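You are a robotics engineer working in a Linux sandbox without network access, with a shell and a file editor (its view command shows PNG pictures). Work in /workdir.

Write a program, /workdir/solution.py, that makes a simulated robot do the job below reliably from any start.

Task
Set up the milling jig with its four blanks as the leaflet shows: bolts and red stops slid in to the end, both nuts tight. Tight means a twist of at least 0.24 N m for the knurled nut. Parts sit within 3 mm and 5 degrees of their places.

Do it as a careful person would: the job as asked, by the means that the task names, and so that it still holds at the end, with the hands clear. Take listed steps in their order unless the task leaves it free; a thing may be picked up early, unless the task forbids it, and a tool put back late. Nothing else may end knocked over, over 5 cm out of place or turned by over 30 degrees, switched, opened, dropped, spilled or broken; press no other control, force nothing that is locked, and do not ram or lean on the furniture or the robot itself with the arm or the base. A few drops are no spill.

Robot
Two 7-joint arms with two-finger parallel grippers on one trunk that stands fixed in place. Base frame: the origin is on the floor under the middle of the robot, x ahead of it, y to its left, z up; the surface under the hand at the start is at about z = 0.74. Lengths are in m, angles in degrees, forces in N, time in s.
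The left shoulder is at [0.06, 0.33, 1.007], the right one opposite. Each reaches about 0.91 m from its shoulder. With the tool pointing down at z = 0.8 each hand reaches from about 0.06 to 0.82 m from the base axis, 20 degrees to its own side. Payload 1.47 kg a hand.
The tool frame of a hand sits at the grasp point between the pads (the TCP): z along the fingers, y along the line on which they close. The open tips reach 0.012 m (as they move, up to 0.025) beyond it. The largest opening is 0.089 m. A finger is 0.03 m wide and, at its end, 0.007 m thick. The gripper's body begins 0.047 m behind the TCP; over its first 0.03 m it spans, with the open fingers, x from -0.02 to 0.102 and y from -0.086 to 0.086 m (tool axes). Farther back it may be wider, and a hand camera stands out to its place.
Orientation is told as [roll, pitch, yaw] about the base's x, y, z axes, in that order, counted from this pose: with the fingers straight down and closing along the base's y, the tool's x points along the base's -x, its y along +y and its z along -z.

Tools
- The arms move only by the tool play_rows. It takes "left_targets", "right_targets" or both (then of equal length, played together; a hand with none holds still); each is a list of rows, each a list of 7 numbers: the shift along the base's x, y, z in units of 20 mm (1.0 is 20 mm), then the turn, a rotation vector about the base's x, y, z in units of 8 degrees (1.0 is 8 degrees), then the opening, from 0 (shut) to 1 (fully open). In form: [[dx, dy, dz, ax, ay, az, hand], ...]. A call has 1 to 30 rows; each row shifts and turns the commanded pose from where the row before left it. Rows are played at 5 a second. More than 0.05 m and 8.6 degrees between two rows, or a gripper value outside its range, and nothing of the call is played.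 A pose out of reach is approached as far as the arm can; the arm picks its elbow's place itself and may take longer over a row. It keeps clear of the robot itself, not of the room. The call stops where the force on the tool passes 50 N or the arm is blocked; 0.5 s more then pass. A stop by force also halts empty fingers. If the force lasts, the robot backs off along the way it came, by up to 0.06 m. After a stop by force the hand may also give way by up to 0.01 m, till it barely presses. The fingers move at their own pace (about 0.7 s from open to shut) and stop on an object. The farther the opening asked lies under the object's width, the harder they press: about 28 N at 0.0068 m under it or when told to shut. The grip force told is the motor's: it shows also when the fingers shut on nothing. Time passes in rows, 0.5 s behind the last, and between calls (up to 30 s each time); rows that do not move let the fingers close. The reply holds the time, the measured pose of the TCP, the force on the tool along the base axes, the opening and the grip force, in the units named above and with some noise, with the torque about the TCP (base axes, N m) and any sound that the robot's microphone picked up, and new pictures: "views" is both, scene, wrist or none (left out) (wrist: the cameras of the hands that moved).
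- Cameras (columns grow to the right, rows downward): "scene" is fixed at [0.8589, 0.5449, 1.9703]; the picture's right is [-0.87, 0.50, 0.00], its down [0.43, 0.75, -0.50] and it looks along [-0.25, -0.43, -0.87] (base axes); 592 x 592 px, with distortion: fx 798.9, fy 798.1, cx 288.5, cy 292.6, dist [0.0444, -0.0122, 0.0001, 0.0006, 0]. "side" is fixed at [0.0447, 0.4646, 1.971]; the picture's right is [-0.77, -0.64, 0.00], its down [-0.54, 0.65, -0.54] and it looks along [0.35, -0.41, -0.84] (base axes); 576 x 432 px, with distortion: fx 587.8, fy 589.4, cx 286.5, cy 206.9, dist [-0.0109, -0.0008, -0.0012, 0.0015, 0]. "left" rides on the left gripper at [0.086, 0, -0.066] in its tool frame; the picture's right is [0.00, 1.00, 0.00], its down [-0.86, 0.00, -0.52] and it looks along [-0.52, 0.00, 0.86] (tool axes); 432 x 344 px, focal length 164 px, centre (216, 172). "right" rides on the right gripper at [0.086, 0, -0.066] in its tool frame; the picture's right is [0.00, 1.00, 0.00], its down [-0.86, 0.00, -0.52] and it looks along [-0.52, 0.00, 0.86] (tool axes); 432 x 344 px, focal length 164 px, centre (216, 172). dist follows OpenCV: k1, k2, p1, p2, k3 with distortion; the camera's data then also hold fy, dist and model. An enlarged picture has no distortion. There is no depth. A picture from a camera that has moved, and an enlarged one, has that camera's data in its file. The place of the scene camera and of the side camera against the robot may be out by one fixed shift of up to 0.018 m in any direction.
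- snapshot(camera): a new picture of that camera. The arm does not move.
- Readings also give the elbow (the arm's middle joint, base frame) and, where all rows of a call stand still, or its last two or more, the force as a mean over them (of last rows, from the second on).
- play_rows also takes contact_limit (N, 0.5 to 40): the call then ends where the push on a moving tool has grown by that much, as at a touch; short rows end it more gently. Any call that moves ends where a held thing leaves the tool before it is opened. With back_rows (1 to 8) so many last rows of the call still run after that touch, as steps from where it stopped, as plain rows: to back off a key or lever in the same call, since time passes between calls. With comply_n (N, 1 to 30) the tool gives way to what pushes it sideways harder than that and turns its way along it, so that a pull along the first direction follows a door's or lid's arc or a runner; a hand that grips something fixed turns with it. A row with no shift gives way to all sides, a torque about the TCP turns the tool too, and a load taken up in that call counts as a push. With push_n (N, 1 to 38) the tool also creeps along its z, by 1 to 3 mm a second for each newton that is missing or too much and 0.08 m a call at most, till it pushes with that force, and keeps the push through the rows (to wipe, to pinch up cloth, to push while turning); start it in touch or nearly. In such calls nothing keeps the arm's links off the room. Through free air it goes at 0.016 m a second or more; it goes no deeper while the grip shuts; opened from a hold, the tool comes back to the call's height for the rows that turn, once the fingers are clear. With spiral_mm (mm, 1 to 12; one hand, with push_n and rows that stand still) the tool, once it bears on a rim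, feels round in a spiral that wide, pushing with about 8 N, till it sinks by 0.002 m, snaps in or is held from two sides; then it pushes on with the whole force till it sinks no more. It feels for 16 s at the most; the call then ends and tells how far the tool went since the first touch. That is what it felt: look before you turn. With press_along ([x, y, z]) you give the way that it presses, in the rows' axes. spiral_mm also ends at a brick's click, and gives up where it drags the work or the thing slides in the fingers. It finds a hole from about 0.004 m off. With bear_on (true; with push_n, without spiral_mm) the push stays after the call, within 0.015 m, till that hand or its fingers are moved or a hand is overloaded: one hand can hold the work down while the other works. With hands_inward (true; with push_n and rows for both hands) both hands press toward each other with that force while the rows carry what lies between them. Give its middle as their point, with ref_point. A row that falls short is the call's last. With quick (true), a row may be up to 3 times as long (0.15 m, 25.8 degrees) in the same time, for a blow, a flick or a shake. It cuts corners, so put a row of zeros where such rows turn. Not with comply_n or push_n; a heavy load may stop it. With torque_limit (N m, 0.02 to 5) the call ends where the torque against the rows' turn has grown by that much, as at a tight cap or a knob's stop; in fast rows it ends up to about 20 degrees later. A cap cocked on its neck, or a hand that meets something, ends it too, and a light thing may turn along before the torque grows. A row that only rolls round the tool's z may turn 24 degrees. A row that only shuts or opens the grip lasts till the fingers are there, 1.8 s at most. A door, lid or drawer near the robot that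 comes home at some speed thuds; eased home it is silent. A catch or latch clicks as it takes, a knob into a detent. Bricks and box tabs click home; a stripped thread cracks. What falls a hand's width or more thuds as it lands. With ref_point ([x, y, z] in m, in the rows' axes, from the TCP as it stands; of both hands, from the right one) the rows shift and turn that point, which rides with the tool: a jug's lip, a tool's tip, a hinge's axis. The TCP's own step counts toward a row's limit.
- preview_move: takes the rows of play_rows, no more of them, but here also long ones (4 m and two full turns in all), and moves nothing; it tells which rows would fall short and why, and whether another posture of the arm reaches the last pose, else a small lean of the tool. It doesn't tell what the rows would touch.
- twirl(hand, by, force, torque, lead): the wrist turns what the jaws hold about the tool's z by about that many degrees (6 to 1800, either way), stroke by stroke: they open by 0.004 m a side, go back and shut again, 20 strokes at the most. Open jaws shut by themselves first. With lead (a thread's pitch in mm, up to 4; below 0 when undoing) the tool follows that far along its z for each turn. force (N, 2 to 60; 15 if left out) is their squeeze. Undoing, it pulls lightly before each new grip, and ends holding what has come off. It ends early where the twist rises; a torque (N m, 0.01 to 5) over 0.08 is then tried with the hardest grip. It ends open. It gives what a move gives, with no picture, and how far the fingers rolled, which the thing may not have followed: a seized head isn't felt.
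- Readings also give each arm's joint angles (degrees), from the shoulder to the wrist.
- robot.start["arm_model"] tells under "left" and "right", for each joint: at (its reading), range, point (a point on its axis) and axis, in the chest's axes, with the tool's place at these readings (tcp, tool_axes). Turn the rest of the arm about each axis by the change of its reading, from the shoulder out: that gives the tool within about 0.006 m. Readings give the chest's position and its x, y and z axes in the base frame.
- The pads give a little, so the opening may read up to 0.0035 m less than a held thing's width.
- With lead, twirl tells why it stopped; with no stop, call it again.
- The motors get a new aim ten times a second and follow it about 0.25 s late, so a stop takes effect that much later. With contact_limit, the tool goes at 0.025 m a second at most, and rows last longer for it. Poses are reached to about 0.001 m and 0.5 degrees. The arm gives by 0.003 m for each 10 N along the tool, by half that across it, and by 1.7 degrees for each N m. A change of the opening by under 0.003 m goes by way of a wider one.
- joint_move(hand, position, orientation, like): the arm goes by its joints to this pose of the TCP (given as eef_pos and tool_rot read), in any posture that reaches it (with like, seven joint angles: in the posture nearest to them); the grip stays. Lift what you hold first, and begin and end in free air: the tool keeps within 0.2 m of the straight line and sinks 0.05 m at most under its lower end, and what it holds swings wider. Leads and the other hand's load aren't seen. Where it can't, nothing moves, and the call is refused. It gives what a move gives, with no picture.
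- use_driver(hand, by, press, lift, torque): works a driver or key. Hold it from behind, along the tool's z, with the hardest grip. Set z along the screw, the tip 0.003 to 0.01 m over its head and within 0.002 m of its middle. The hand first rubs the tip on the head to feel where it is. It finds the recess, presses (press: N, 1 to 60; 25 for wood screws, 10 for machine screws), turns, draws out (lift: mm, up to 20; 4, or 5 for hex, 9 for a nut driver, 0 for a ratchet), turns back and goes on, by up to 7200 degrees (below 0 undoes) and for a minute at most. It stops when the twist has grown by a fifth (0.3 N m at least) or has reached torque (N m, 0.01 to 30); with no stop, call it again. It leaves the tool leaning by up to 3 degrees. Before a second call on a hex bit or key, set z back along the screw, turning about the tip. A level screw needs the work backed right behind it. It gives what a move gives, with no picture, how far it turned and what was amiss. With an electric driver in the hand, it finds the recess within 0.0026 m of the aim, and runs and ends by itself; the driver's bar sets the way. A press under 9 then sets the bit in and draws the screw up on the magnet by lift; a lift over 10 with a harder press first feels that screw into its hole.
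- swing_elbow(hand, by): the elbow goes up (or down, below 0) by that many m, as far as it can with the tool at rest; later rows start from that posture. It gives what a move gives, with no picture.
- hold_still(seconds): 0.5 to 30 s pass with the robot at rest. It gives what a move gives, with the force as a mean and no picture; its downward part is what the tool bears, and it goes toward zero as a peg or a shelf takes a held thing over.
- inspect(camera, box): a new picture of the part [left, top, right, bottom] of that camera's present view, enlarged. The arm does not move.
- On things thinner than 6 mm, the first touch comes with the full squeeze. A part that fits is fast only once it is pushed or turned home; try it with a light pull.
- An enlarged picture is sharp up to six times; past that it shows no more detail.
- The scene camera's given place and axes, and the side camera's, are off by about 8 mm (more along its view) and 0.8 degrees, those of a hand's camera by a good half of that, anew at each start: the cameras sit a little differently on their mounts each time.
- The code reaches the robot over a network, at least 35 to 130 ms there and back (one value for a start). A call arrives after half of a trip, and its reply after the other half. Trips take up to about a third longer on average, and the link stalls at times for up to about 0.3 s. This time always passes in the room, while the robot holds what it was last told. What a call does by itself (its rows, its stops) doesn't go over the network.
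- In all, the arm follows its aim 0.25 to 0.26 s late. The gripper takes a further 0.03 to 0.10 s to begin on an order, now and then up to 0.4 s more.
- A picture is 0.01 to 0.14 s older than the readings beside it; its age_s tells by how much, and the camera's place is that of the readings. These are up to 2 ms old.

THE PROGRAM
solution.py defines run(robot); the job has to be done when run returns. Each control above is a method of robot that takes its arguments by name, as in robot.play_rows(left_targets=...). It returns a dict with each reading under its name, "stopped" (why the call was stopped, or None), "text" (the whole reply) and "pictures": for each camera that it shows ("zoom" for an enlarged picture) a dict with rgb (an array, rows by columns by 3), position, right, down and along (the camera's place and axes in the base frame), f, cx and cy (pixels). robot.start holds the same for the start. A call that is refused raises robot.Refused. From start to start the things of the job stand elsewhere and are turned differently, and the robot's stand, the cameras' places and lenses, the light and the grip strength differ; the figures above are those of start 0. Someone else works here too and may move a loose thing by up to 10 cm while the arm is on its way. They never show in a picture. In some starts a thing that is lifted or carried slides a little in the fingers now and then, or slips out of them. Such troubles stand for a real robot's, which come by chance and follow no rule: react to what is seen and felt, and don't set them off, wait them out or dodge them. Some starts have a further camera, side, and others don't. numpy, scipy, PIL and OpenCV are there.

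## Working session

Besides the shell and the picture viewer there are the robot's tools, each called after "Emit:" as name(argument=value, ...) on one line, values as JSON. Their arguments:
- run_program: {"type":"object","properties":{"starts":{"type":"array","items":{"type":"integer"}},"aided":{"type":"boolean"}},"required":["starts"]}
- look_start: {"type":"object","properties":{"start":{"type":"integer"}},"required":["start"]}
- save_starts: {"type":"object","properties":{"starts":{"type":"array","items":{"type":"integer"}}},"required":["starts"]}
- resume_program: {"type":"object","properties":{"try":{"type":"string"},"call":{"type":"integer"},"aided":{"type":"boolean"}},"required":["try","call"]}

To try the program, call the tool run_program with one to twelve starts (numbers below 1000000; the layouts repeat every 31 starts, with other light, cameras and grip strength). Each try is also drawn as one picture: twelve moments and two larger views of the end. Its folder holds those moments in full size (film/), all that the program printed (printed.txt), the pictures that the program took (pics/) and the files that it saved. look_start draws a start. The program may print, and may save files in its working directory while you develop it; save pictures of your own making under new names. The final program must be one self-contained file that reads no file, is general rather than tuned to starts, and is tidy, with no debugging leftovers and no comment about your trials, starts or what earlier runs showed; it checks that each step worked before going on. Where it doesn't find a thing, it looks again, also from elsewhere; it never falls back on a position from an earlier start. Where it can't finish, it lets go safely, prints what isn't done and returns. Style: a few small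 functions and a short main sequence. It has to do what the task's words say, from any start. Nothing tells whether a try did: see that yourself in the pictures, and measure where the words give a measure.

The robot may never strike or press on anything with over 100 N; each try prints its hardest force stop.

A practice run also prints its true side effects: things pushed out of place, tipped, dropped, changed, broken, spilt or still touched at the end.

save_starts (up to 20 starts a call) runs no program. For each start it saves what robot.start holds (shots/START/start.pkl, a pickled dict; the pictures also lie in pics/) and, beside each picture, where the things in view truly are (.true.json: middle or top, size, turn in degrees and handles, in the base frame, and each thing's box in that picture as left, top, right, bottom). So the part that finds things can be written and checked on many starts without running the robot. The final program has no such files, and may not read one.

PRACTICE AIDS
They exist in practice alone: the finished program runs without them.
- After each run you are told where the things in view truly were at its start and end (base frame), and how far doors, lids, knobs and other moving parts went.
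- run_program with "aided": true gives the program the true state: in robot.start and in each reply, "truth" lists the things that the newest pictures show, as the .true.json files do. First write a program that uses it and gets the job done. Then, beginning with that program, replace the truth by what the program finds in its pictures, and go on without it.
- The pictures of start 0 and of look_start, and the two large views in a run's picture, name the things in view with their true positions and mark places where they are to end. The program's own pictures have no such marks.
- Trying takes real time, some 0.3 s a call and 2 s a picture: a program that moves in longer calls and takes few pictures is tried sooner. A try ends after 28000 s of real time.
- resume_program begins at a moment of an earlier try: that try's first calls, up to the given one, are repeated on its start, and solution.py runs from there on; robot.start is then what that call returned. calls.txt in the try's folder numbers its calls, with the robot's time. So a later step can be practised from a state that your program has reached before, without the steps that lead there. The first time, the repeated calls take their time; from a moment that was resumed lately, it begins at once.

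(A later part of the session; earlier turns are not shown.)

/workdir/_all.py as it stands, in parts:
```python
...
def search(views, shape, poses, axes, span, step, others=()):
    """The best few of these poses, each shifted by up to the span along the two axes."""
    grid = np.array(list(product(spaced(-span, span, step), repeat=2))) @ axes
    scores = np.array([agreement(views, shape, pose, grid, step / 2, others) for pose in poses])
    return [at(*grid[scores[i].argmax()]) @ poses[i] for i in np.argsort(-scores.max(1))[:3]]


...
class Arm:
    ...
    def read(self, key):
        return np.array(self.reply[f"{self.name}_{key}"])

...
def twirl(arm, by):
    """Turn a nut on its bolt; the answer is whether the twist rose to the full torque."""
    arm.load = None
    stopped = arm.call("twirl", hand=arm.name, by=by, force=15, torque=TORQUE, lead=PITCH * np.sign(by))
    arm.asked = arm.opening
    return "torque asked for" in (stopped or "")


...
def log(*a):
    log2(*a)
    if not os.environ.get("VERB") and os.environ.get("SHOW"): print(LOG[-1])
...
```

```bash
cd /workdir; grep -n "twirl" runs/024_start38/calls.txt | head -9; sed -n 1296,1330p runs/024_start38/log.txt | cut -c1-250; cat dev/base.py | head -60
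```

```text
463:463 1010.9 s twirl
476:476 1101.6 s twirl
478:478 1170.8 s twirl
480:480 1183.7 s twirl
506:506 1263.6 s twirl
517:517 1351.3 s twirl
519:519 1422.0 s twirl
521:521 1487.0 s twirl
523:523 1551.5 s twirl
 1264 1763  195         | fingers rolled: 400.0 | strokes: 4
 1265 1764  195       . play_rows {'right_targets': 1} [640.6 -44.9 881.8] [160.5  -0.5   0.3] F [-0.7 -0.5 -0.3] M [0.02 0.   0.  ] o 0.0463 j [21 41  9 72 -6 68 49] 
 1265 1764  195         scatter [0. 0. 0. 0. 0. 0.] 1
 1266 1764  195       . play_rows {'right_targets': 2} [641.3 -44.7 913. ] [160.5  -0.5   0.3] F [-0.1  0.4  1. ] M [ 0.01 -0.02 -0.04] o 0.0463 j [21 40  9 69 -6 72 49] 
 1266 1764  195         scatter [-0.7 -0.2 -0.   0.   0.  -0. ] 1
 1272 1770  195       . play_rows {'right_targets': 27} [557.2 -45.2 911.3] [0.3 0.1 0.1] F [-0.9 -0.6 -0.4] M [ 0.01  0.01 -0.02] o 0 j [  -6   30   45   95  -23   65 -135] 
 1272 1770  195         scatter [-0.8  0.1  0.  -0.1 -0.1 -0.2] 2
 1273 1771  195       . play_rows {'right_targets': 3} [557.1 -46.4 833. ] [0.3 0.2 0.1] F [-0.5 -0.7  0.4] M [ 0.   -0.03 -0.01] o 0 j [  -5   36   41  100  -28   55 -132] 
 1273 1771  195         scatter [-0.7  1.4  0.  -0.1 -0.2 -0.2] 3
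 1277 1773  195       . play_rows {'right_targets': 16, 'contact_limit': 3} [556.3 -45.4 810.5] [0.2 0.1 0.1] F [-0.3  0.2  0.3] M [0.01 0.03 0.01] o 0 j [  -4   38   40  101  -30   53 -131] 
 1277 1773  195         scatter [ 0.1  0.4 -0.  -0.1 -0.  -0.1] 4
 1280 1776  195       . play_rows {'right_targets': 17, 'contact_limit': 8} [567.2 -44.3 810.6] [0.3 0.6 0. ] F [-1.   0.4 -0.2] M [ 0.02  0.04 -0.02] o 0 j [  -3   40   40   97  -30   55 -132] stopped in row 11 (right hand): TOUCH
 1280 1776  195         scatter [ 0.  -0.8  0.   0.  -0.5 -0.1] 5
 1280 1776  195    pushed [10.8443  0.7686  1.5022]
 1281 1777  195       . play_rows {'right_targets': 6} [557.  -44.1 912.7] [-0.2 -0.   0. ] F [ 0.2 -0.2 -0.5] M [ 0.02 -0.04 -0.01] o 0 j [  -6   30   45   95  -23   65 -135] 
 1281 1777  195         scatter [-0.6 -1.  -0.  -0.   0.   0.3] 6
 1286 1780  195       . play_rows {'right_targets': 21} [640.6 -45.5 912.5] [-150.3   -0.2   -0.1] F [ 0.3  0.3 -0.2] M [ 0.    0.01 -0.04] o 0.046 j [17 40 14 70 -9 71  2] 
 1286 1780  195         scatter [-0.4  0.6 -0.   0.  -0.2  0.4] 7
 1287 1781  195       . play_rows {'right_targets': 2} [641.  -45.3 900.8] [-150.3   -0.1   -0.1] F [0.2 0.  0.3] M [ 0.02 -0.01  0.02] o 0.046 j [ 17  40  14  72 -10  70   2] 
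 1287 1781  195         scatter [-0.9  0.4 -0.  -0.  -0.1  0.4] 7
 1288 1782  195       . play_rows {'right_targets': 2} [637.9 -45.8 874.6] [-150.3   -0.2   -0.1] F [ 0.6 -0.5 -0.1] M [-0.04  0.02  0.03] o 0.046 j [ 17  41  14  75 -10  66   2] 
 1288 1782  195         scatter [ 2.3  0.9  0.   0.  -0.2  0. ] 7
 1351 1851  195       . twirl {'hand': 'right', 'by': 1800, 'force': 15, 'torque': 0.35, 'lead': np.float64(1.5)} [640.2 -45.4 871.1] [39.8  0.2  1.1] F [ 0.2  0.3 -0.5] M [ 0.06 -0.01  0.03] o 0.0541 j [ 39  42 -20  74  16  67 158] 
 1351 1851  195         | fingers rolled: 1070.0 | strokes: 7
 1352 1853  195       . play_rows {'right_targets': 2} [640.2 -44.5 875.2] [39.8  0.2 -0.1] F [-0.1 -0.3  0.4] M [-0.04  0.02  0.02] o 0.0541 j [ 40  42 -20  74  15  67 159] 
 1352 1853  195         scatter [-0.  -0.4  0.   0.2 -0.1 -0. ] 1
 1422 1933  195       . twirl {'hand': 'right', 'by': 1800, 'force': 15, 'torque': 0.35, 'lead': np.float64(1.5)} [639.9 -44.5 872.1] [73.6  0.7  0.3] F [-0.8  0.1  0.7] M [ 0.01 -0.02  0.02] o 0.0545 j [ 36  42 -15  73  10  67 128] TIGHT
 1422 1933  195         | fingers rolled: 866.0 | strokes: 7
 1423 1934  195       . play_rows {'right_targets': 2} [639.9 -44.5 875.1] [73.6  0.1 -0. ] F [ 0.1 -0.1 -0.4] M [ 0.   -0.01  0.  ] o 0.0545 j [ 37  41 -15  74  11  66 128] 
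 1423 1934  195         scatter [ 0.3 -0.4  0.   0.1 -0.  -0. ] 1
 1487 2014  195       . twirl {'hand': 'right', 'by': 1800, 'force': 15, 'torque': 0.35, 'lead': np.float64(1.5)} [639.4 -44.7 875.9] [119.3  -0.9   0.1] F [-0.4  0.  -0.1] M [ 0.   -0.02  0.01] o 0.0527 j [31 40 -6 74  5 66 84] 
 1487 2014  195         | fingers rolled: 556.0 | strokes: 7
 1488 2015  195       . play_rows {'right_targets': 2} [640.5 -44.6 875. ] [119.3  -0.2  -0. ] F [ 0.5 -0.5 -0.2] M [ 0.01 -0.01  0.02] o 0.0527 j [31 40 -7 74  5 66 85] 
 1488 2015  195         scatter [-0.3 -0.3  0.  -0.1 -0.1  0. ] 1
 1552 2086  195       . twirl {'hand': 'right', 'by': 1800, 'force': 15, 'torque': 0.35, 'lead': np.float64(1.5)} [639.4 -44.5 874.6] [-66.    0.2   0.1] F [-0.4 -0.2  0. ] M [-0.01 -0.03 -0.01] o 0.0541 j [ 10  42  24  74 -17  67 -78] TIGHT
import numpy as np, cv2, pickle, time
from scipy.spatial.transform import Rotation as Rot
R0=np.diag([-1.,1,-1])
def rot(rpy): return Rot.from_euler('xyz',rpy,degrees=True).as_matrix()@R0
def proj(p,P):
    d=np.asarray(P)-p['position']; w=d@p['along']
    return np.stack([p['cx']+p['f']*(d@p['right'])/w,p['cy']+p['f']*(d@p['down'])/w],-1)
class Bot:
    def __init__(s,robot):
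        s.r=robot; s.last=robot.start; s.shots={}
        s.op={h:min(1,robot.start[h+'_opening']/0.089) for h in('left','right')}
        s.p={h:np.array(robot.start[h+'_eef_pos']) for h in s.op}
        s.a={h:np.array(robot.start[h+'_tool_rot'],float) for h in s.op}
    def show(s,h,tag=''):
        r=s.last
        print(tag,h,r['clock'],s.p[h].round(4),r[h+'_eef_pos'],r[h+'_tool_rot'],r[h+'_ft_force'],r[h+'_moment'],r[h+'_opening'],r[h+'_grip_force'],r[h+'_joint angles'],r['stopped'])
    def rows(s,h,rows,**k):
        s.last=s.r.play_rows(**{h+'_targets':rows},**k); return s.last
    def go(s,h,p=None,rpy=None,op=None,step=0.04,hold=2,**k):
        p0,a0=s.p[h],s.a[h]
        p=p0 if p is None else np.array(p,float); a=a0 if rpy is None else np.array(rpy,float)
        if op is not None: s.op[h]=op
        n=int(max(1,np.ceil(np.linalg.norm(p-p0)/step),np.ceil(np.linalg.norm(a-a0)/8)))
        rows=[]
        for i in range(n):
            w=Rot.from_matrix(rot(a0+(a-a0)*(i+1)/n)@rot(a0+(a-a0)*i/n).T).as_rotvec(degrees=True)
            rows.append([*map(float,(p-p0)/n/.02),*map(float,w/8),s.op[h]])
        rows+=[[0]*6+[s.op[h]]]*hold
        s.p[h],s.a[h]=p,a
        for i in range(0,len(rows),30):
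            s.rows(h,rows[i:i+30],**k)
            if s.last['stopped']:
                s.p[h]=np.array(s.last[h+'_eef_pos']); break
        return s.last
    def pic(s,name,cam,box=None):
        r=s.r.snapshot(camera=cam) if box is None else s.r.inspect(camera=cam,box=[int(b) for b in box])
        p=list(r['pictures'].values())[0]
        s.shots[name]=dict(p,cam=cam,read={k:v for k,v in s.last.items() if k not in('pictures','text','arm_model')})
        cv2.imwrite(name+'.png',p['rgb'][:,:,::-1]); return p
    def cam(s,h):
        R=rot(s.last[h+'_tool_rot'])
        return dict(position=np.array(s.last[h+'_eef_pos'])+R@[.0865,0,-.0668],right=R@[0,1,0],down=R@[-.856,0,-.517],along=R@[-.517,0,.856],f=163.5,cx=216,cy=172)
    def zoom(s,name,h,P,half):
        c=s.cam(h); u,v=proj(c,P); r=half*c['f']/((np.array(P)-c['position'])@c['along'])
        hw=max(36,r*432/344);hh=hw*344/432
        u=np.clip(u,hw,432-hw);v=np.clip(v,hh,344-hh)
        return s.pic(name,h,[u-hw,v-hh,u+hw,v+hh])
    def aim(s,h,P,yaw,pitch,dist,**k):
        R=rot([0,pitch,yaw]); c=np.array(P)-dist*(R@[-.517,0,.856])
        return s.go(h,c-R@[.0865,0,-.0668],[0,pitch,yaw],**k)
    def save(s): pickle.dump(s.shots,open('shots.pkl','wb'))
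```

View /workdir/runs/024_start38/film.png

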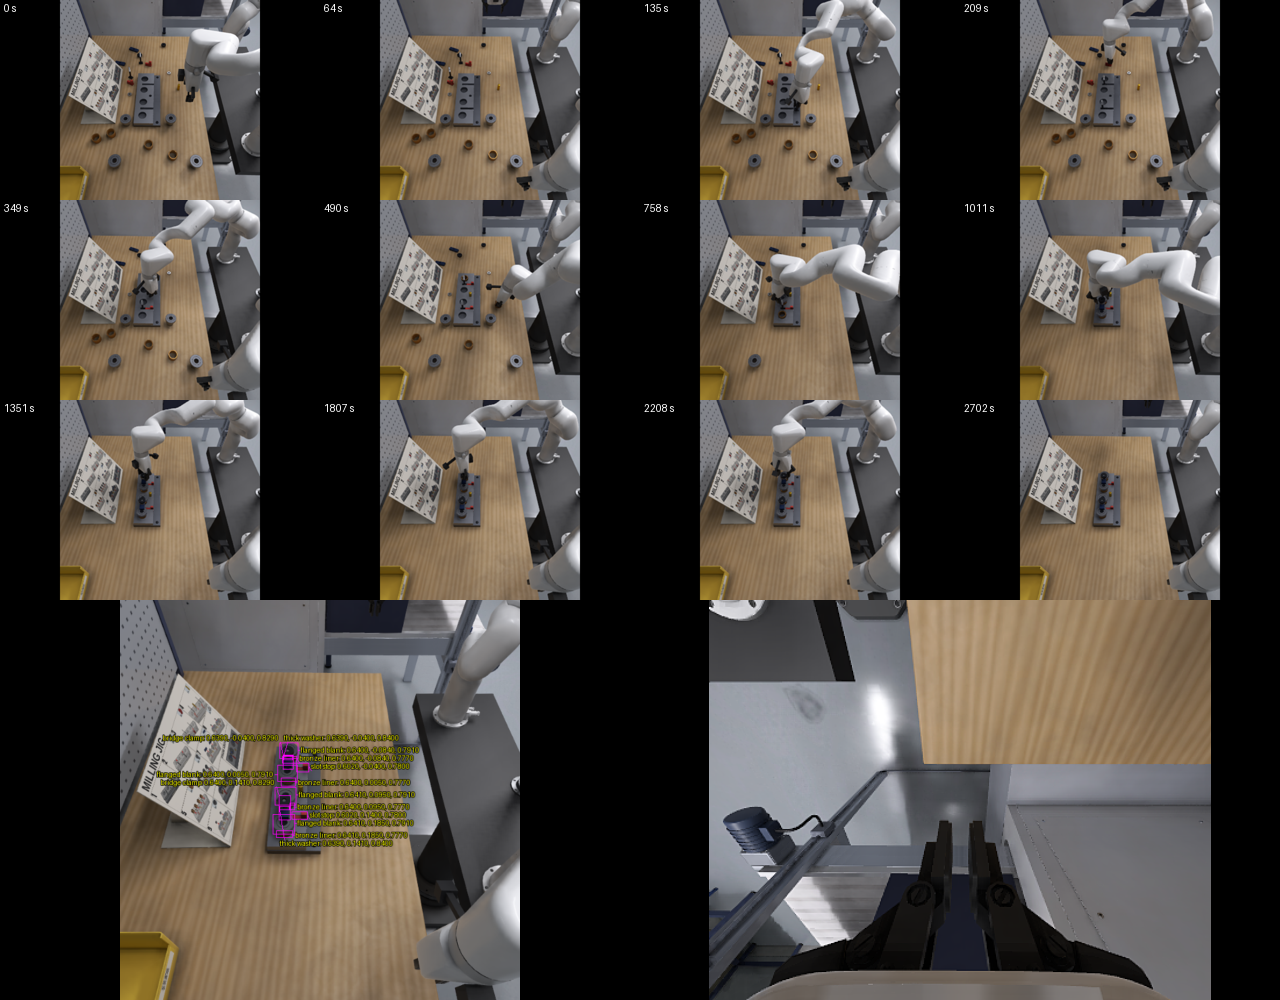

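```bash
cd /workdir; cat > solution.py <<'EOF'
import numpy as np
def run(robot):
    r = robot.start
    def show(tag, r):
        print(tag, round(r["clock"]), r["right_eef_pos"], r["right_tool_rot"], "F", r["right_ft_force"], "M", r["right_moment"], r["right_opening"], r["right_grip_force"], r["stopped"])
    def play(rows, **k):
        return robot.play_rows(right_targets=rows, **k)
    def mean():
        return np.mean([robot.hold_still(seconds=0.5)["right_moment"][2] for _ in range(6)]).round(3)
    show("start", r)
    show("up", play([[0, 0, .15, 0, 0, 0, .55], [0] * 6 + [.55]]))
    print("free", mean())
    show("grip", play([[0] * 6 + [0]]))
    print("gripped", mean())
    for k in range(10):
        r = play([[0, 0, 0, 0, 0, -.25, 0], [0] * 7]); show("turn", r); print("   mean", mean())
    show("open", play([[0] * 6 + [.55]]))
    show("back", play([[0, 0, 0, 0, 0, 1, .55]] * 8 + [[0] * 6 + [.55]]))
    for lim in (.2, .26, .3, .35):
        show("grip", play([[0] * 6 + [0]]))
        r = play([[0, 0, 0, 0, 0, -.125, 0]] * 30, torque_limit=lim); show("limit %s" % lim, r); print("   mean", mean())
        show("open", play([[0] * 6 + [.55]]))
    for force, torque in ((15, .3), (30, .3), (15, .28), (40, .35), (15, .35)):
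        r = robot.twirl(hand="right", by=90, force=force, torque=torque, lead=1.5); show("twirl %s %s" % (force, torque), r); print([l for l in r["text"].split("\n") if "rolled" in l or "strokes" in l])
EOF
```

```text
(no output)
```

Emit:
resume_program(try="024_start38", call=519)

```text
start 38: the program ran to its end; ended at 1610 s after 127 calls; force stops 0; side effects: none; picture: runs/025_start38/film.png
truly, at the start (base frame, m): bronze liner middle [0.48, 0.398, 0.757], turned -76.0 degrees; flanged blank middle [0.75, 0.436, 0.771], turned 107.0 degrees; bronze liner middle [0.599, 0.346, 0.757], turned -3.0 degrees; flanged blank middle [0.485, 0.214, 0.771], turned 52.0 degrees; bronze liner middle [0.871, 0.313, 0.757], turned -82.0 degrees; flanged blank middle [0.726, 0.22, 0.771], turned -4.0 degrees; bronze liner middle [0.8, 0.284, 0.757], turned 172.0 degrees; flanged blank middle [0.377, 0.435, 0.771], turned 96.0 degrees; slot bolt middle [0.739, -0.129, 0.79], turned -121.0 degrees; slot stop middle [0.736, -0.078, 0.76], turned -119.0 degrees; bridge clamp middle [0.741, -0.414, 0.747], turned -25.0 degrees; thick washer middle [0.732, 0.014, 0.744], turned 130.0 degrees; slot bolt middle [0.679, -0.271, 0.79], turned -84.0 degrees; slot stop middle [0.624, -0.252, 0.76], turned -105.0 degrees; bridge clamp middle [0.828, -0.261, 0.747], turned 166.0 degrees; thick washer middle [0.479, -0.173, 0.744], turned 25.0 degrees
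truly, at the end (base frame, m): bronze liner middle [0.641, -0.085, 0.777], turned -116.0 degrees; flanged blank middle [0.641, 0.185, 0.791], turned 78.0 degrees; bronze liner middle [0.64, 0.095, 0.777], turned -36.0 degrees; flanged blank middle [0.64, 0.005, 0.791], turned 32.0 degrees; bronze liner middle [0.641, 0.185, 0.777], turned -101.0 degrees; flanged blank middle [0.641, 0.096, 0.791], turned -25.0 degrees; bronze liner middle [0.64, 0.005, 0.777], turned 144.0 degrees; flanged blank middle [0.641, -0.085, 0.791], turned 36.0 degrees; slot bolt middle [0.64, 0.14, 0.81], turned -90.0 degrees; slot stop middle [0.6, -0.04, 0.78], turned -91.0 degrees; bridge clamp middle [0.639, 0.141, 0.829], turned 90.0 degrees; thick washer middle [0.732, 0.014, 0.744], turned 130.0 degrees; slot bolt middle [0.639, -0.04, 0.81], turned -90.0 degrees; slot stop middle [0.601, 0.14, 0.78], turned -90.0 degrees; bridge clamp middle [0.639, -0.039, 0.829], turned -90.0 degrees; thick washer middle [0.479, -0.173, 0.744], turned 17.0 degrees
-0.0374, 0.8799] [-0.1, 0.7, 105.1] F [0.6, -0.5, 0.4] M [0.01, 0.01, 0.06] 0.0485 0.0 None
grip 1481 [0.6378, -0.0374, 0.88] [-0.1, 0.6, 105.1] F [0.1, 0.8, 0.5] M [0.02, -0.03, -0.01] 0.0347 20.8 None
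limit 0.26 1482 [0.6376, -0.0374, 0.88] [-0.1, 0.6, 104.3] F [-0.1, 0.6, -0.3] M [0.02, -0.03, 0.05] 0.0347 21.2 stopped in row 3 (right hand): the torque grew by the amount asked; the commanded pose is now the measured one
   mean 0.048
open 1490 [0.6376, -0.0374, 0.88] [-0.2, 0.7, 104.4] F [-0.1, 0.5, -0.3] M [-0.01, -0.02, 0.02] 0.0486 0.0 None
grip 1491 [0.6375, -0.0374, 0.88] [-0.1, 0.7, 104.4] F [-0.7, 1.3, -0.1] M [0.01, -0.02, 0.01] 0.0347 21.3 None
limit 0.3 1493 [0.6374, -0.0374, 0.88] [-0.1, 0.7, 103.9] F [0.0, -1.2, 0.1] M [0.02, -0.01, 0.07] 0.0347 20.6 stopped in row 3 (right hand): the torque grew by the amount asked; the commanded pose is now the measured one
   mean 0.042
open 1500 [0.6374, -0.0374, 0.88] [-0.2, 0.7, 103.9] F [0.3, 0.2, 0.4] M [-0.02, 0.0, -0.05] 0.0497 0.1 None
grip 1502 [0.6373, -0.0375, 0.88] [-0.2, 0.7, 103.9] F [0.4, 0.1, -0.4] M [-0.02, 0.02, -0.01] 0.0347 21.2 None
limit 0.35 1503 [0.6372, -0.0373, 0.88] [-0.2, 0.7, 102.7] F [-0.1, 0.7, -0.6] M [0.02, 0.02, 0.05] 0.0351 21.3 stopped in row 3 (right hand): the torque grew by the amount asked; the commanded pose is now the measured one
   mean 0.043
open 1510 [0.6373, -0.0374, 0.8803] [-0.2, 0.7, 102.7] F [0.1, -0.4, 0.1] M [0.0, 0.0, 0.02] 0.0488 0.0 None
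twirl 15 0.3 1524 [0.6377, -0.0369, 0.8807] [-0.3, 0.5, 73.4] F [-0.2, -0.1, 0.1] M [0.04, -0.01, -0.01] 0.0527 0.0 the twist at the wrist rose to the torque asked for
['fingers rolled: 29.0', 'strokes: 2']
twirl 30 0.3 1544 [0.638, -0.037, 0.8813] [-0.5, 0.0, 43.8] F [-1.5, 0.8, 0.0] M [-0.02, 0.01, 0.0] 0.0538 0.1 the twist at the wrist rose to the torque asked for
['fingers rolled: 11.0', 'strokes: 2']
twirl 15 0.28 1564 [0.6389, -0.0369, 0.8811] [-0.2, 0.1, 73.8] F [-0.6, -0.2, 0.3] M [-0.01, 0.02, 0.03] 0.0525 0.1 the twist at the wrist rose to the torque asked for
['fingers rolled: 29.0', 'strokes: 2']
twirl 40 0.35 1588 [0.6392, -0.037, 0.882] [-0.7, -0.1, 40.8] F [-0.3, -0.4, 0.4] M [-0.01, -0.02, -0.02] 0.0525 0.1 the twist at the wrist rose to the torque asked for
['fingers rolled: 61.0', 'strokes: 3']
twirl 15 0.35 1610 [0.6387, -0.0366, 0.8829] [-0.3, 0.6, 101.0] F [-0.2, -0.4, -0.4] M [0.02, 0.01, -0.02] 0.054 0.1 the twist at the wrist rose to the torque asked for
['fingers rolled: 54.0', 'strokes: 2']
```

```bash
cd /workdir; head -34 runs/025_start38/printed.txt | cut -c1-220
```

```text
start 1374 [0.6383, -0.0376, 0.877] [-0.2, 0.5, 71.6] F [-0.1, 0.2, 0.3] M [0.04, 0.03, -0.01] 0.0539 0.1 the twist at the wrist rose to the torque asked for
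up 1376 [0.638, -0.0377, 0.8802] [-0.2, 0.5, 71.6] F [-0.4, -0.2, 0.1] M [0.0, 0.01, 0.0] 0.0492 0.1 None
free -0.008
grip 1383 [0.6379, -0.0377, 0.8802] [-0.2, 0.5, 71.6] F [0.5, 0.3, -0.4] M [0.0, 0.01, 0.05] 0.0354 21.0 None
gripped -0.002
turn 1390 [0.6379, -0.0379, 0.8802] [-0.1, 0.6, 69.6] F [0.1, -0.3, 0.7] M [0.01, 0.06, 0.01] 0.0354 20.7 None
   mean -0.008
turn 1398 [0.6379, -0.0378, 0.8802] [-0.1, 0.6, 67.9] F [-0.2, -1.5, 0.2] M [-0.01, 0.03, 0.2] 0.0354 20.7 None
   mean 0.167
turn 1406 [0.638, -0.0376, 0.8802] [-0.1, 0.5, 66.0] F [-0.2, 0.2, -0.3] M [0.01, -0.04, 0.27] 0.0354 21.3 None
   mean 0.255
turn 1413 [0.6381, -0.0376, 0.8801] [-0.1, 0.5, 64.0] F [-0.4, 0.4, 0.9] M [-0.03, 0.03, 0.25] 0.0358 20.5 None
   mean 0.213
turn 1420 [0.6381, -0.0377, 0.8801] [-0.1, 0.5, 61.9] F [0.2, -0.4, 0.5] M [0.01, -0.02, 0.21] 0.0358 21.0 None
   mean 0.197
turn 1428 [0.6382, -0.0377, 0.8801] [-0.1, 0.5, 59.7] F [-0.8, -0.4, 0.5] M [-0.02, -0.01, 0.17] 0.0358 20.4 None
   mean 0.178
turn 1436 [0.6382, -0.0378, 0.8801] [-0.1, 0.5, 57.6] F [0.5, -0.2, 0.0] M [-0.02, 0.01, 0.16] 0.0358 21.5 None
   mean 0.143
turn 1443 [0.6382, -0.0379, 0.8801] [-0.1, 0.5, 55.6] F [0.3, 0.2, 0.7] M [-0.03, 0.01, 0.12] 0.0358 20.5 None
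   mean 0.135
turn 1450 [0.6384, -0.0372, 0.8801] [-0.2, 0.5, 53.6] F [0.0, -0.8, 0.4] M [-0.04, -0.03, 0.06] 0.0355 21.7 None
   mean 0.092
turn 1458 [0.6387, -0.037, 0.8801] [-0.2, 0.5, 51.5] F [0.8, -0.5, -0.4] M [-0.02, -0.04, 0.04] 0.0355 20.9 None
   mean 0.077
open 1466 [0.6386, -0.0371, 0.88] [-0.2, 0.5, 51.5] F [-0.1, -0.2, -0.3] M [-0.01, 0.02, -0.03] 0.0486 0.1 None
back 1468 [0.6384, -0.0376, 0.8801] [-0.3, 0.6, 115.3] F [0.9, 0.5, -0.2] M [-0.01, 0.0, -0.01] 0.0486 0.0 None
grip 1469 [0.6381, -0.0377, 0.8801] [-0.3, 0.6, 115.3] F [-0.9, -0.9, -0.1] M [-0.01, 0.01, -0.02] 0.0361 21.1 None
limit 0.2 1473 [0.6381, -0.0376, 0.8801] [-0.1, 0.6, 105.1] F [0.2, 0.5, 0.1] M [-0.03, -0.03, 0.0] 0.0349 20.6 stopped in row 12 (right hand): the torque grew by the amount asked; the commanded pose is now the measured 
   mean 0.02
open 1480 [0.6377, -0.0374, 0.8799] [-0.1, 0.7, 105.1] F [0.6, -0.5, 0.4] M [0.01, 0.01, 0.06] 0.0485 0.0 None
grip 1481 [0.6378, -0.0374, 0.88] [-0.1, 0.6, 105.1] F [0.1, 0.8, 0.5] M [0.02, -0.03, -0.01] 0.0347 20.8 None
limit 0.26 1482 [0.6376, -0.0374, 0.88] [-0.1, 0.6, 104.3] F [-0.1, 0.6, -0.3] M [0.02, -0.03, 0.05] 0.0347 21.2 stopped in row 3 (right hand): the torque grew by the amount asked; the commanded pose is now the measured 
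   mean 0.048
```

View /workdir/runs/025_start38/film.png

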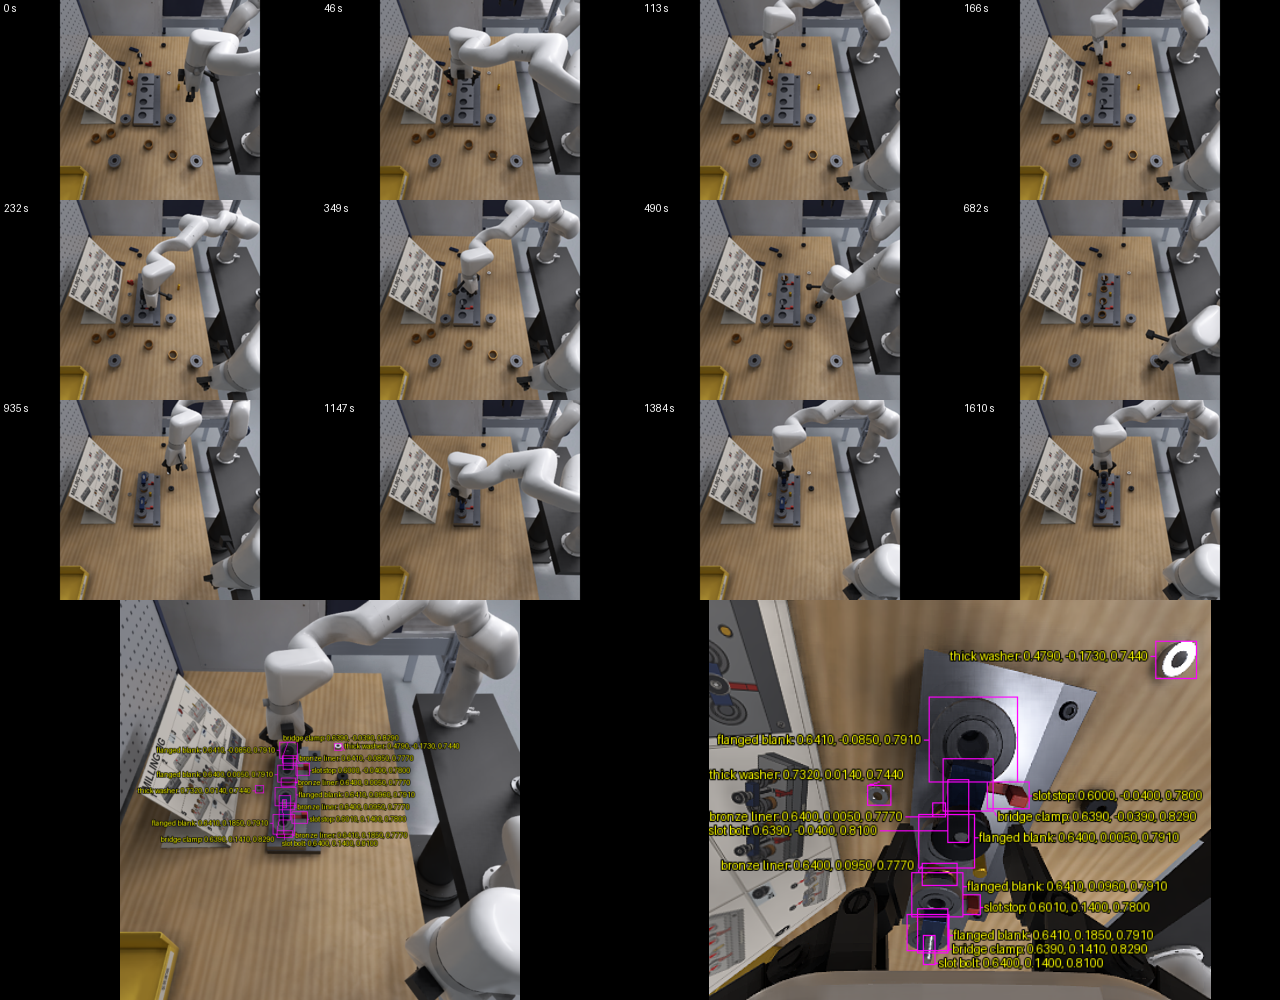

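```bash
cd /workdir; grep calibrated runs/024_start38/log.txt | cut -c1-250; python dev/brief.py 024_start38 | sed -n 1,30p | cut -c1-260
```

```text
   40   64   10 calibrated left [ 1.2067 -0.7776  0.1744] [-0.6149 -1.7354 11.1553] [ 0.0193 -0.0593  0.0605] [641.1098  49.3013 741.9194] [ 0.1159 -0.1023  0.0861] [0.9178 0.9088 0.9037]
   77  126   15 calibrated right [-0.66    1.0211  0.2553] [-0.1814  3.3067  2.8023] [-0.4043 -0.1229  0.0929] [639.148   51.055  742.0731] [ 0.1385 -0.1223  0.0155] [0.9134 0.8919 0.904]
== 024_start38
  83    !! missing []
  83 bolt   r r7.0 L12 w10 s0 |m -0.2,-0.2 0d q0.71 |h -0.0,0.3,-0.0 -1,0,0 q0.56/0.52/0.37 j0.1 q0.88 apr 0.0,0.1,-0.2 sli -73.3,0.5,-0.4 sli 0.1,0.0,-1.3 |m 0.1,0.3 -12d q0.63
 153 bolt   r r7.0 L0 w10 s0 |m 0.1,-0.3 -1d q0.75 |h -0.4,0.1,0.0 -0,0,-0 q0.56/0.50/0.39 j0.4 q0.80 apr -0.0,-0.0,-0.2 sli 0.6,-0.4,-0.1 |m 0.2,-0.6 8d q0.68
 190 stop   r r7.0 L0 w11 s0 |m -0.6,0.5 -0d q0.70 |h -0.3,-0.2,0.0 0,0,0 q0.46/0.44/0.37 j0.3 q0.84 apr 0.1,-0.1,-0.1 sli -44.9,0.5,-0.2 sli 0.3,-0.1,0.8 |m 0.3,-0.1 -0d q0.63
 233 stop   r r7.0 L12 w16 s0 ASIDE |m 0.4,-0.0 -0d q0.54 |h -1.6,0.2,1.9 0,0,0 q0.55/0.57/0.49 set 1.1,-0.3,-2.8
 268    !! recognise stop [0.4703 0.0458 0.7599] 0 -1.04 [0.6203 0.2127 0.2225 0.1776 0.2013 0.2152]
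 268    !! found stop [0.4703 0.0458] 0
 268 stop   r r7.0 L0 w11 s0 |m 0.2,0.1 1d q0.69 |h -1.2,-0.0,1.5 0,-0,0 q0.51/0.52/0.45 j0.5 q0.85 apr 0.1,-0.4,-1.5 sli 2.1,0.2,-1.4 |m 0.1,-0.7 -1d q0.62
 325 pin    r r7.0 L0 w16 s0 |m 0.7,0.7 0d q0.80 |h -0.3,-0.1,-0.0 0,-0,0 q0.68/0.65/0.57 j0.4 q0.88 low 0.2,0.3,0.2 |m 0.4,0.3 -0d q0.77
 353 liner  l r7.0 L0 w44 s0 ASIDE |m -0.2,0.5 0d q0.80 |h 0.0,-0.4,0.0 0,0,0 q0.80/0.75/0.68 set 0.2,0.3,-0.5
 394    !! recognise liner [0.43   0.0849 0.7565] 0 0 [0.8339 0.3371]
 394    !! found liner [0.43   0.0849] 0
 394 liner  r r7.0 L0 w44 s0 |m 0.4,0.3 0d q0.87 |h 0.7,0.4,0.0 -0,0,0 q0.80/0.76/0.70 j0.7 q0.84 low 0.7,-0.1,-0.0 |m 0.6,-0.1 -0d q0.87
 428 liner  l r7.0 L12 w44 s0 ASIDE
 455    !! recognise liner [0.9088 0.471  0.7619] 90 -120.9 [0.1041 0.2673]
 466    !! recognise liner [0.9394 0.5049 0.7619] 90 -70.61 [0.1451 0.3513]
       |m -0.9,0.3 0d q0.81 |h 0.7,0.1,-0.0 0,-0,0 q0.77/0.72/0.66 set 0.7,-0.4,-0.7
 502    !! recognise liner [0.4295 0.0847 0.7565] 0 0 [0.8099 0.3319]
 502    !! found liner [0.4295 0.0847] 0
 502 liner  l r7.0 L0 w44 s0 |m 0.4,-0.1 0d q0.76 |h 0.3,-0.4,-0.0 0,-0,-0 q0.74/0.71/0.65 j0.5 q0.79 low 0.9,-0.3,0.5 |m 0.3,-0.1 -0d q0.89
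 533 liner  l r1.3 L24 w44 s0 ASIDE
 563    !! recognise liner [0.9105 0.4923 0.7619] 90 -67.51 [0.0973 0.2881]
 574    !! recognise liner [0.5987 0.3403 0.7565] 0 0 [0.8616 0.3082]
 574    !! moved liner [0.8432 0.2951] [0.5987 0.3403] 0
 574    !! TROUBLE a liner has been moved
 580    !! missing []
 580 liner  l r7.0 L0 w44 s0 |m 0.0,0.3 0d q0.77 |h 0.1,-0.2,0.0 0,0,-0 q0.75/0.70/0.64 j0.5 q0.80 low 0.3,-0.3,-0.0 |m 0.4,-0.5 -0d q0.89
 607 liner  l r7.0 L36 w44 s0 ASIDE |m -0.5,0.0 0d q0.74 |h 0.3,-0.1,-0.0 0,0,0 q0.82/0.78/0.71 set 0.1,-0.3,-1.3
 649    !! recognise liner [0.4308 0.124  0.7565] 0 0 [0.8221 0.335]
```

```bash
cd /workdir; sed -n 1344,1362p runs/024_start38/log.txt | cut -c1-420; grep -h "joint_move" runs/024_*/log.txt | wc -l;  grep -h "fall short\|fell short" runs/024_*/log.txt | grep -v preview | cut -c17-200 | sed 's/[0-9.]\+/N/g' | sort | uniq -c | sort -rn | head
```

```text
 1702 2265  195 TROUBLE a nut doesn't get tight
 1703 2267  195       . play_rows {'right_targets': 3} [639.4 -45.1 876.6] [-0.2 -0.4  0.1] F [ 0.  -0.7  0. ] M [-0.01  0.   -0.02] o 0.0354 j [ 67  76 -90  71  77  95 176] 
 1703 2267  195         | right hand out of reach, approached as far as the arm can: row 1 (row 1: joint 7 at its end (1 is at the shoulder); short by 0.037 m and 0.0 degrees)
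 1703 2267  195         scatter [-0.1 -0.   0.  -0.  -0.  -0. ] 1
 1703 2268  195    gone []
 1703 2268  195 missing []
 1704 2270  195       . play_rows {'right_targets': 6} [639.3 -45.1 876.6] [-0.2 -0.4  0.1] F [-0.3 -0.7 -0.1] M [-0.01 -0.01  0.01] o 0.0354 j [ 67  76 -90  71  77  95 176] 
 1704 2270  195         | right hand out of reach, approached as far as the arm can: row 1 (row 1: joint 7 at its end (1 is at the shoulder); short by 0.016 m and 0.0 degrees)
 1704 2270  195         scatter [ 0.1  0.   0.  -0.1  0.4 -0. ] 2
 1707 2277  195       . joint_move {'hand': 'right'} [582.1 -85.6 831.3] [ 84.9 -17.4  24.8] F [ 0.7 -0.5  0.5] M [0.03 0.   0.02] o 0.044 j [ 42  51 -41  76  51  91  86] stopped (right hand): the force on the tool passed its limit at 50 N (the readings are from after the stop); the commanded pose is now the measured one
 1707 2277  195         | stops so far: 1, the hardest at 50 N | stopped (right hand): the force on the tool passed its limit at 50 N (the readings are from after the stop); the commanded pose is now the measured one
 1714 2285  195       . play_rows {'right_targets': 30} [560.2 -52.7 912.5] [-50.2  -2.4   4.1] F [-0.3 -0.7  0.9] M [-0.02 -0.02  0.04] o 0.0002 j [  46   20  -18  102    6   55 -104] 
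 1714 2285  195         | stops so far: 1, the hardest at 50 N
 1714 2285  195         scatter [ 0.3  1.  -0.  -0.4 -0.2 -0.9] 1
 1716 2287  195       . play_rows {'right_targets': 7} [556.  -46.8 911.9] [-7.2  0.6  0.3] F [-0.7  0.1 -0.2] M [ 0.01  0.   -0.01] o 0.0002 j [  40   23  -12   96    6   62 -147] 
 1716 2287  195         | stops so far: 1, the hardest at 50 N
 1716 2287  195         scatter [ 0.2  1.2  0.  -0.3 -0.3 -0.2] 2
 1717 2288  195       . play_rows {'right_targets': 2} [556.3 -45.6 911.7] [0.5 0.2 0. ] F [ 0.3  0.1 -0.2] M [0.02 0.03 0.  ] o 0.0002 j [  40   23  -11   96    5   62 -154] 
 1717 2288  195         | stops so far: 1, the hardest at 50 N
30
```

```bash
cd /workdir; python dev/brief.py 024_start34 | head -24 | cut -c1-240; python dev/brief.py 024_start41 | grep -n "nut\|TROUBLE" | head -20 | cut -c1-240; ls runs/024_start34/state* | tail -3; ls runs/024_start41/state* | tail -4
```

```text
== 024_start34
  79    !! missing []
  79 bolt   r r7.0 L0 w10 s0 |m -0.6,-0.1 1d q0.76 |h -0.5,0.8,-0.0 -1,0,-0 q0.67/0.63/0.49 j0.6 q0.82 apr -0.1,0.1,0.1 sli 0.3,0.4,-0.0 |m 0.5,-0.2 12d q0.67
 149 bolt   r r7.0 L0 w10 s0 |m -0.2,-0.3 -4d q0.74 |h -0.3,0.7,0.0 -2,0,-0 q0.67/0.64/0.46 j1.7 q0.80 apr -0.0,0.0,-1.3 sli -57.6,0.5,-1.4 sli -58.3,0.4,-0.2 sli 0.1,0.5,-0.7 |m 0.2,0.6 -8d q0.58
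 203 stop   r r7.0 L0 w11 s0 |m 0.1,-0.5 -0d q0.69
 220    !! . play_rows {'right_targets': 16} [ 660.4 -237.2  934.6] [-57.2   0.1   0.3] F [0.  2.3 0.5] M [-0.23 -0.02 -0.03] o 0 j [ -12   29   27   86  -14   68 -106] stopped in row 9 (right hand): the held thing left the tool; the comman
 220    !! | heard: thud
 220    !! TROUBLE a stop slipped out of the right hand
 239    !! recognise stop [ 0.7214 -0.1745  0.748 ] 98 -69.66 [0.3565 0.1778 0.5897 0.2996 0.343 0.3432]
 239    !! found stop [ 0.703  -0.1813] 98
 239    !! missing []
 266 stop   r r7.0 L0 w11 s0 |m 0.4,0.7 -1d q0.67 |h -1.1,0.0,1.6 -1,0,0 q0.44/0.48/0.42 j0.3 q0.85 apr 0.3,-0.0,-1.3 sli 1.8,-0.3,-1.4 |m -0.1,0.8 3d q0.61
 314    !! TROUBLE no stop stands ready
 316    !! missing []
 317    !! TROUBLE no stop stands ready
 319    !! missing []
 319    !! TROUBLE no stop stands ready
 321    !! missing []
 322    !! TROUBLE no stop stands ready
 324    !! missing []
 326    !! TROUBLE no stop stands ready
      
end   327  598   98 
15: 354    !! TROUBLE a liner is no longer where it was
34: 763 nut    r r7.0 L0 w36 s0 |m -0.5,-0.1 0d q0.76 |h 0.6,0.0,-0.0 0,0,-0 q0.68/0.67/0.59 j0.3 q0.83 b0.4,-0.4 q0.41 low -0.3,0.6,0.0  tw400 pus 10.6,1.5,1.1  tw1070 it turns too hard, or the strokes slip, at about 0.32 N m tw680 T tw2 T
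35:1018 nut    r r7.0 L0 w36 s0 |m 0.1,-0.3 0d q0.77
38:1034    !! TROUBLE a nut slipped out of the right hand
39:1046    !! recognise nut [ 0.5922 -0.3506  0.7496] 180 180 [0.4018 0.3538 0.2114 0.7136]
40:1046    !! found nut [ 0.5922 -0.3506] 180
42:1058    !! TROUBLE no nut stands ready
44:1419    !! TROUBLE no nut stands ready
46:1825    !! TROUBLE no nut stands ready
48:2205    !! TROUBLE no nut stands ready
runs/024_start34/state_00318.9.pkl
runs/024_start34/state_00321.1.pkl
runs/024_start34/state_00324.3.pkl
runs/024_start41/state_01046.0.pkl
runs/024_start41/state_01417.6.pkl
runs/024_start41/state_01824.0.pkl
runs/024_start41/state_02203.7.pkl
```

```bash
cd /workdir; cat > dev/drops.py <<'EOF'
import glob,re,sys
import numpy as np
for f in sorted(sum((glob.glob(f'/workdir/runs/{p}*/log.txt') for p in sys.argv[1:]),[])):
    L=open(f).read().split('\n'); plan=None; n=0; out=[]
    for i,l in enumerate(L):
        if ' PLAN ' in l: plan=l; n+=1; g=None
        if 'TROUBLE' in l and ('slipped' in l or 'slid in' in l):
            j=i
            while '. play_rows' not in L[j]: j-=1
            k=j-1; back=0
            while not ("'right_targets': 1}" in L[k] or "'left_targets': 1}" in L[k]): back+='. play_rows' in L[k]; k-=1
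            P=lambda s:np.array([float(x) for x in re.search(r'\} \[([^\]]*)\]',s)[1].split()])
            d=P(L[j])-P(L[k]); m=re.search(r'stopped in row (\d+)',L[j])
            nxt=next((x for x in L[i:i+400] if 'found' in x or ' moved' in x),'')
            out.append('   #%d %s call+%d row %s of %s dt %d dxy %.0f dz %.0f | %s'%(n,l[24:60],back,m and m[1],re.search(r"targets': (\d+)",L[j])[1],int(L[j][:5])-int(L[k][:5]),np.hypot(*d[:2]),d[2],nxt[17:70]))
    print(f.split('/')[-2],n,'plans'); [print(o) for o in out]
EOF
python dev/drops.py 01[5-9] 02[0-4] | grep -B1 "^   " | grep -v "^--" | cut -c1-190
```

```text
019_start5 2 plans
   #2 a bolt slipped out of the right hand call+8 row None of 5 dt 22 dxy 304 dz 43 | 
020_start0 21 plans
   #20 a nut slipped out of the right hand call+0 row 8 of 18 dt 2 dxy 44 dz 147 |   found nut [ 0.3271 -0.536 ]
020_start10 17 plans
   #9 a liner slipped out of the left hand call+0 row 9 of 14 dt 2 dxy 32 dz 144 |   found liner [0.7103 0.2662]
   #15 a blank slipped out of the left hand call+0 row 10 of 16 dt 3 dxy 119 dz 145 |   found blank [0.6433 0.3618]
020_start15 25 plans
   #7 a liner slipped out of the right han call+0 row 9 of 15 dt 2 dxy 60 dz 146 |   found liner [0.3486 0.1101]
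   #8 a liner slipped out of the right han call+0 row 8 of 15 dt 2 dxy 24 dz 145 |   found liner [0.361  0.1037]
   #17 a blank slipped out of the left hand call+0 row 10 of 14 dt 2 dxy 51 dz 146 |   found blank [ 0.674  -0.0211]
   #18 a blank slipped out of the left hand call+0 row 8 of 13 dt 2 dxy 16 dz 147 |   found blank [ 0.6752 -0.0165]
020_start5 14 plans
   #13 a blank slipped out of the left hand call+0 row 8 of 18 dt 2 dxy 44 dz 144 | 
020_start7 10 plans
   #7 a liner slipped out of the left hand call+0 row 16 of 16 dt 4 dxy 377 dz 145 |   found liner [0.5943 0.3023]
   #9 a liner slipped out of the left hand call+0 row 10 of 16 dt 3 dxy 122 dz 145 |   found liner [0.6022 0.3451]
020_start9 25 plans
   #3 a stop has slid in the fingers call+1 row None of 5 dt 6 dxy 395 dz 50 | 
   #17 a clamp slipped out of the right han call+0 row 8 of 21 dt 2 dxy 25 dz 144 |   found clamp [ 0.4124 -0.4276]
   #22 a nut slipped out of the right hand call+0 row 10 of 15 dt 3 dxy 128 dz 147 |   found nut [ 0.5301 -0.4162]
022_start0 5 plans
   #1 a bolt slipped out of the right hand call+0 row 7 of 24 dt 1 dxy 7 dz 145 |   found bolt [ 0.7317 -0.2856] 0
   #3 in topple a pin slipped out of the r call+0 row 7 of 22 dt 2 dxy 0 dz 143 |   found pin [ 0.3926 -0.1898] 0
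023_start7 8 plans
   #6 a blank slipped out of the right han call+0 row 8 of 22 dt 2 dxy 4 dz 148 |   found blank [0.4007 0.1801] 76
024_start34 4 plans
   #3 a stop slipped out of the right hand call+0 row 9 of 16 dt 2 dxy 36 dz 146 |   found stop [ 0.703  -0.1813] 98
024_start35 24 plans
   #9 a liner slipped out of the right han call+0 row 8 of 14 dt 2 dxy 34 dz 144 |   found liner [0.4342 0.073 ] 0
024_start36 24 plans
   #3 a blank slipped out of the right han call+0 row 8 of 8 dt 2 dxy 50 dz 144 |   found blank [ 0.3942 -0.0245] 76
   #15 a blank slipped out of the left hand call+0 row 9 of 18 dt 2 dxy 89 dz 146 |   found blank [0.4199 0.3948] 76
024_start39 21 plans
   #5 a pin slipped out of the right hand call+0 row None of 21 dt 4 dxy 500 dz 144 |   found pin [ 0.3502 -0.0119] 90
024_start41 22 plans
   #22 a nut slipped out of the right hand call+0 row 13 of 14 dt 3 dxy 212 dz 153 |   found nut [ 0.5922 -0.3506] 180
024_start46 2 plans
   #2 a bolt slipped out of the right hand call+13 row None of 5 dt 34 dxy 243 dz 21 | 
```

```bash
cd /workdir; python dev/brief.py 020 024 | grep -E "^ *[0-9]+ (bolt|stop) " | grep sli | sed -E 's/^ *[0-9]+ (bolt|stop) +([lr]).*\|h ([^ ]+) ([^ ]+).* apr ([^|]*).*/\1 \2 h \3 \4 apr \5/' | awk '{n=gsub(/sli/,"sli"); c[$1 n]++; if(n>1) print} END{for(k in c) print k,c[k]}'
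```

```text
stop r h -1.3,-0.0,2.1 -0,0,0 apr 0.2,0.2,-2.2 sli -43.4,0.5,-2.1 sli -43.0,0.1,-2.4 sli -43.4,0.0,-2.7 sli 1.6,-0.6,-2.7 
bolt r h -0.1,0.7,-0.0 0,0,0 apr -0.0,0.4,-0.9 sli -72.6,0.5,-1.0 sli 0.9,0.6,-0.6 
bolt r h 0.4,-0.3,0.0 1,0,0 apr 0.4,-0.1,-0.2 sli -64.1,-1.0,-0.2 sli 0.1,0.3,-0.2 
stop r h 0.0,-0.1,0.0 -0,0,0 apr 0.1,0.1,0.1 sli -46.2,1.0,-0.0 sli -44.9,-0.5,-0.8 sli -45.8,0.4,-0.9 sli -31.6,-0.4,-0.3 sli -45.8,0.9,-1.1 sli 0.6,-1.0,-1.0 
bolt r h -0.5,0.1,-0.0 -1,0,0 apr -0.1,0.1,-0.0 sli -72.4,0.7,-0.3 sli -0.2,0.1,-0.9 
bolt r h -0.6,-0.1,0.0 -0,0,-0 apr 0.2,0.1,-0.5 sli -73.4,1.5,-0.4 sli -72.9,1.4,-0.5 sli -72.7,1.2,-1.0 sli -0.1,-0.0,-0.8 
bolt r h -0.4,-0.0,-0.0 -1,0,0 apr 0.1,0.1,-0.8 sli -60.8,0.5,-0.8 sli -0.1,0.0,-0.5 
stop r h -0.5,-0.4,-0.0 -0,0,0 apr -0.1,0.6,-0.1 sli -46.3,2.5,0.0 sli -0.2,0.3,-1.2 
stop r h -0.2,0.6,0.0 -1,0,0 apr 0.2,0.1,-1.6 sli -45.6,1.1,-1.8 sli -45.0,0.5,-1.7 sli -45.8,1.7,-1.8 sli 0.1,-0.7,-1.6 
bolt r h -0.3,0.2,-0.0 1,0,0 apr 0.2,0.0,-0.3 sli -72.5,-1.3,-0.4 sli 0.6,-0.6,-0.6 
bolt r h 0.0,0.5,-0.0 -0,0,0 apr 0.2,0.1,-0.7 sli -73.4,0.4,-0.8 sli 1.4,-0.0,-0.6 
stop r h -0.4,-0.2,0.0 -2,0,0 apr -0.1,0.0,-0.4 sli -44.6,0.1,-0.2 sli -44.8,0.7,-0.2 sli -45.8,0.7,-1.0 sli -0.1,-0.3,-0.9 
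bolt r h -0.3,0.7,0.0 -2,0,-0 apr -0.0,0.0,-1.3 sli -57.6,0.5,-1.4 sli -58.3,0.4,-0.2 sli 0.1,0.5,-0.7 
bolt r h -0.2,-0.1,-0.0 1,0,0 apr 0.1,0.1,-0.3 sli -72.1,-0.3,-0.2 sli -73.7,1.0,-0.3 sli -73.2,1.1,-0.5 sli 0.9,-0.3,-0.9 
stop r h -0.1,-0.1,0.0 -1,0,-0 apr -0.1,0.1,1.2 sli -44.8,0.3,1.1 sli -45.1,0.7,1.2 sli -45.4,1.2,1.2 sli 0.8,-0.0,1.3 
bolt r h -0.1,0.4,0.0 -1,0,-0 apr 0.3,0.0,0.1 sli -72.9,0.9,0.1 sli 0.8,0.3,-0.9 
bolt r h -0.5,0.5,-0.0 0,0,-0 apr -0.2,0.2,-0.2 sli -73.4,0.1,-0.1 sli -73.8,1.0,-0.5 sli -73.8,0.3,-0.2 sli -0.1,-0.2,-0.2 
bolt r h -0.0,0.3,-0.0 -1,0,0 apr 0.0,0.1,-0.2 sli -73.3,0.5,-0.4 sli 0.1,0.0,-1.3 
stop r h -0.3,-0.2,0.0 0,0,0 apr 0.1,-0.1,-0.1 sli -44.9,0.5,-0.2 sli 0.3,-0.1,0.8 
stop r h -0.6,0.5,1.4 -0,0,-0 apr 0.2,0.0,-1.7 sli -43.5,1.2,-1.7 sli 1.9,-0.0,-1.4 
bolt r h 0.1,-0.3,0.0 -0,0,0 apr -0.0,0.0,-1.1 sli -73.9,0.7,-0.9 sli -74.4,0.7,-1.2 sli -75.3,1.6,-2.0 sli -1.3,-0.3,-2.5 
stop r h -1.6,0.2,2.5 -0,0,0 apr 0.2,0.3,-2.3 sli -43.6,1.4,-2.5 sli -42.2,0.3,-3.4 sli -43.7,1.9,-2.4 sli 3.0,-0.4,-2.5 
bolt r h -0.2,0.2,-0.9 -0,-0,-0 apr 0.3,-0.3,0.7 sli -70.6,0.5,1.6 sli -66.3,1.0,3.6 sli -63.0,0.5,3.1
stop6 1
stop1 35
bolt1 33
stop2 3
bolt2 8
bolt3 2
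bolt4 4
stop4 5
```

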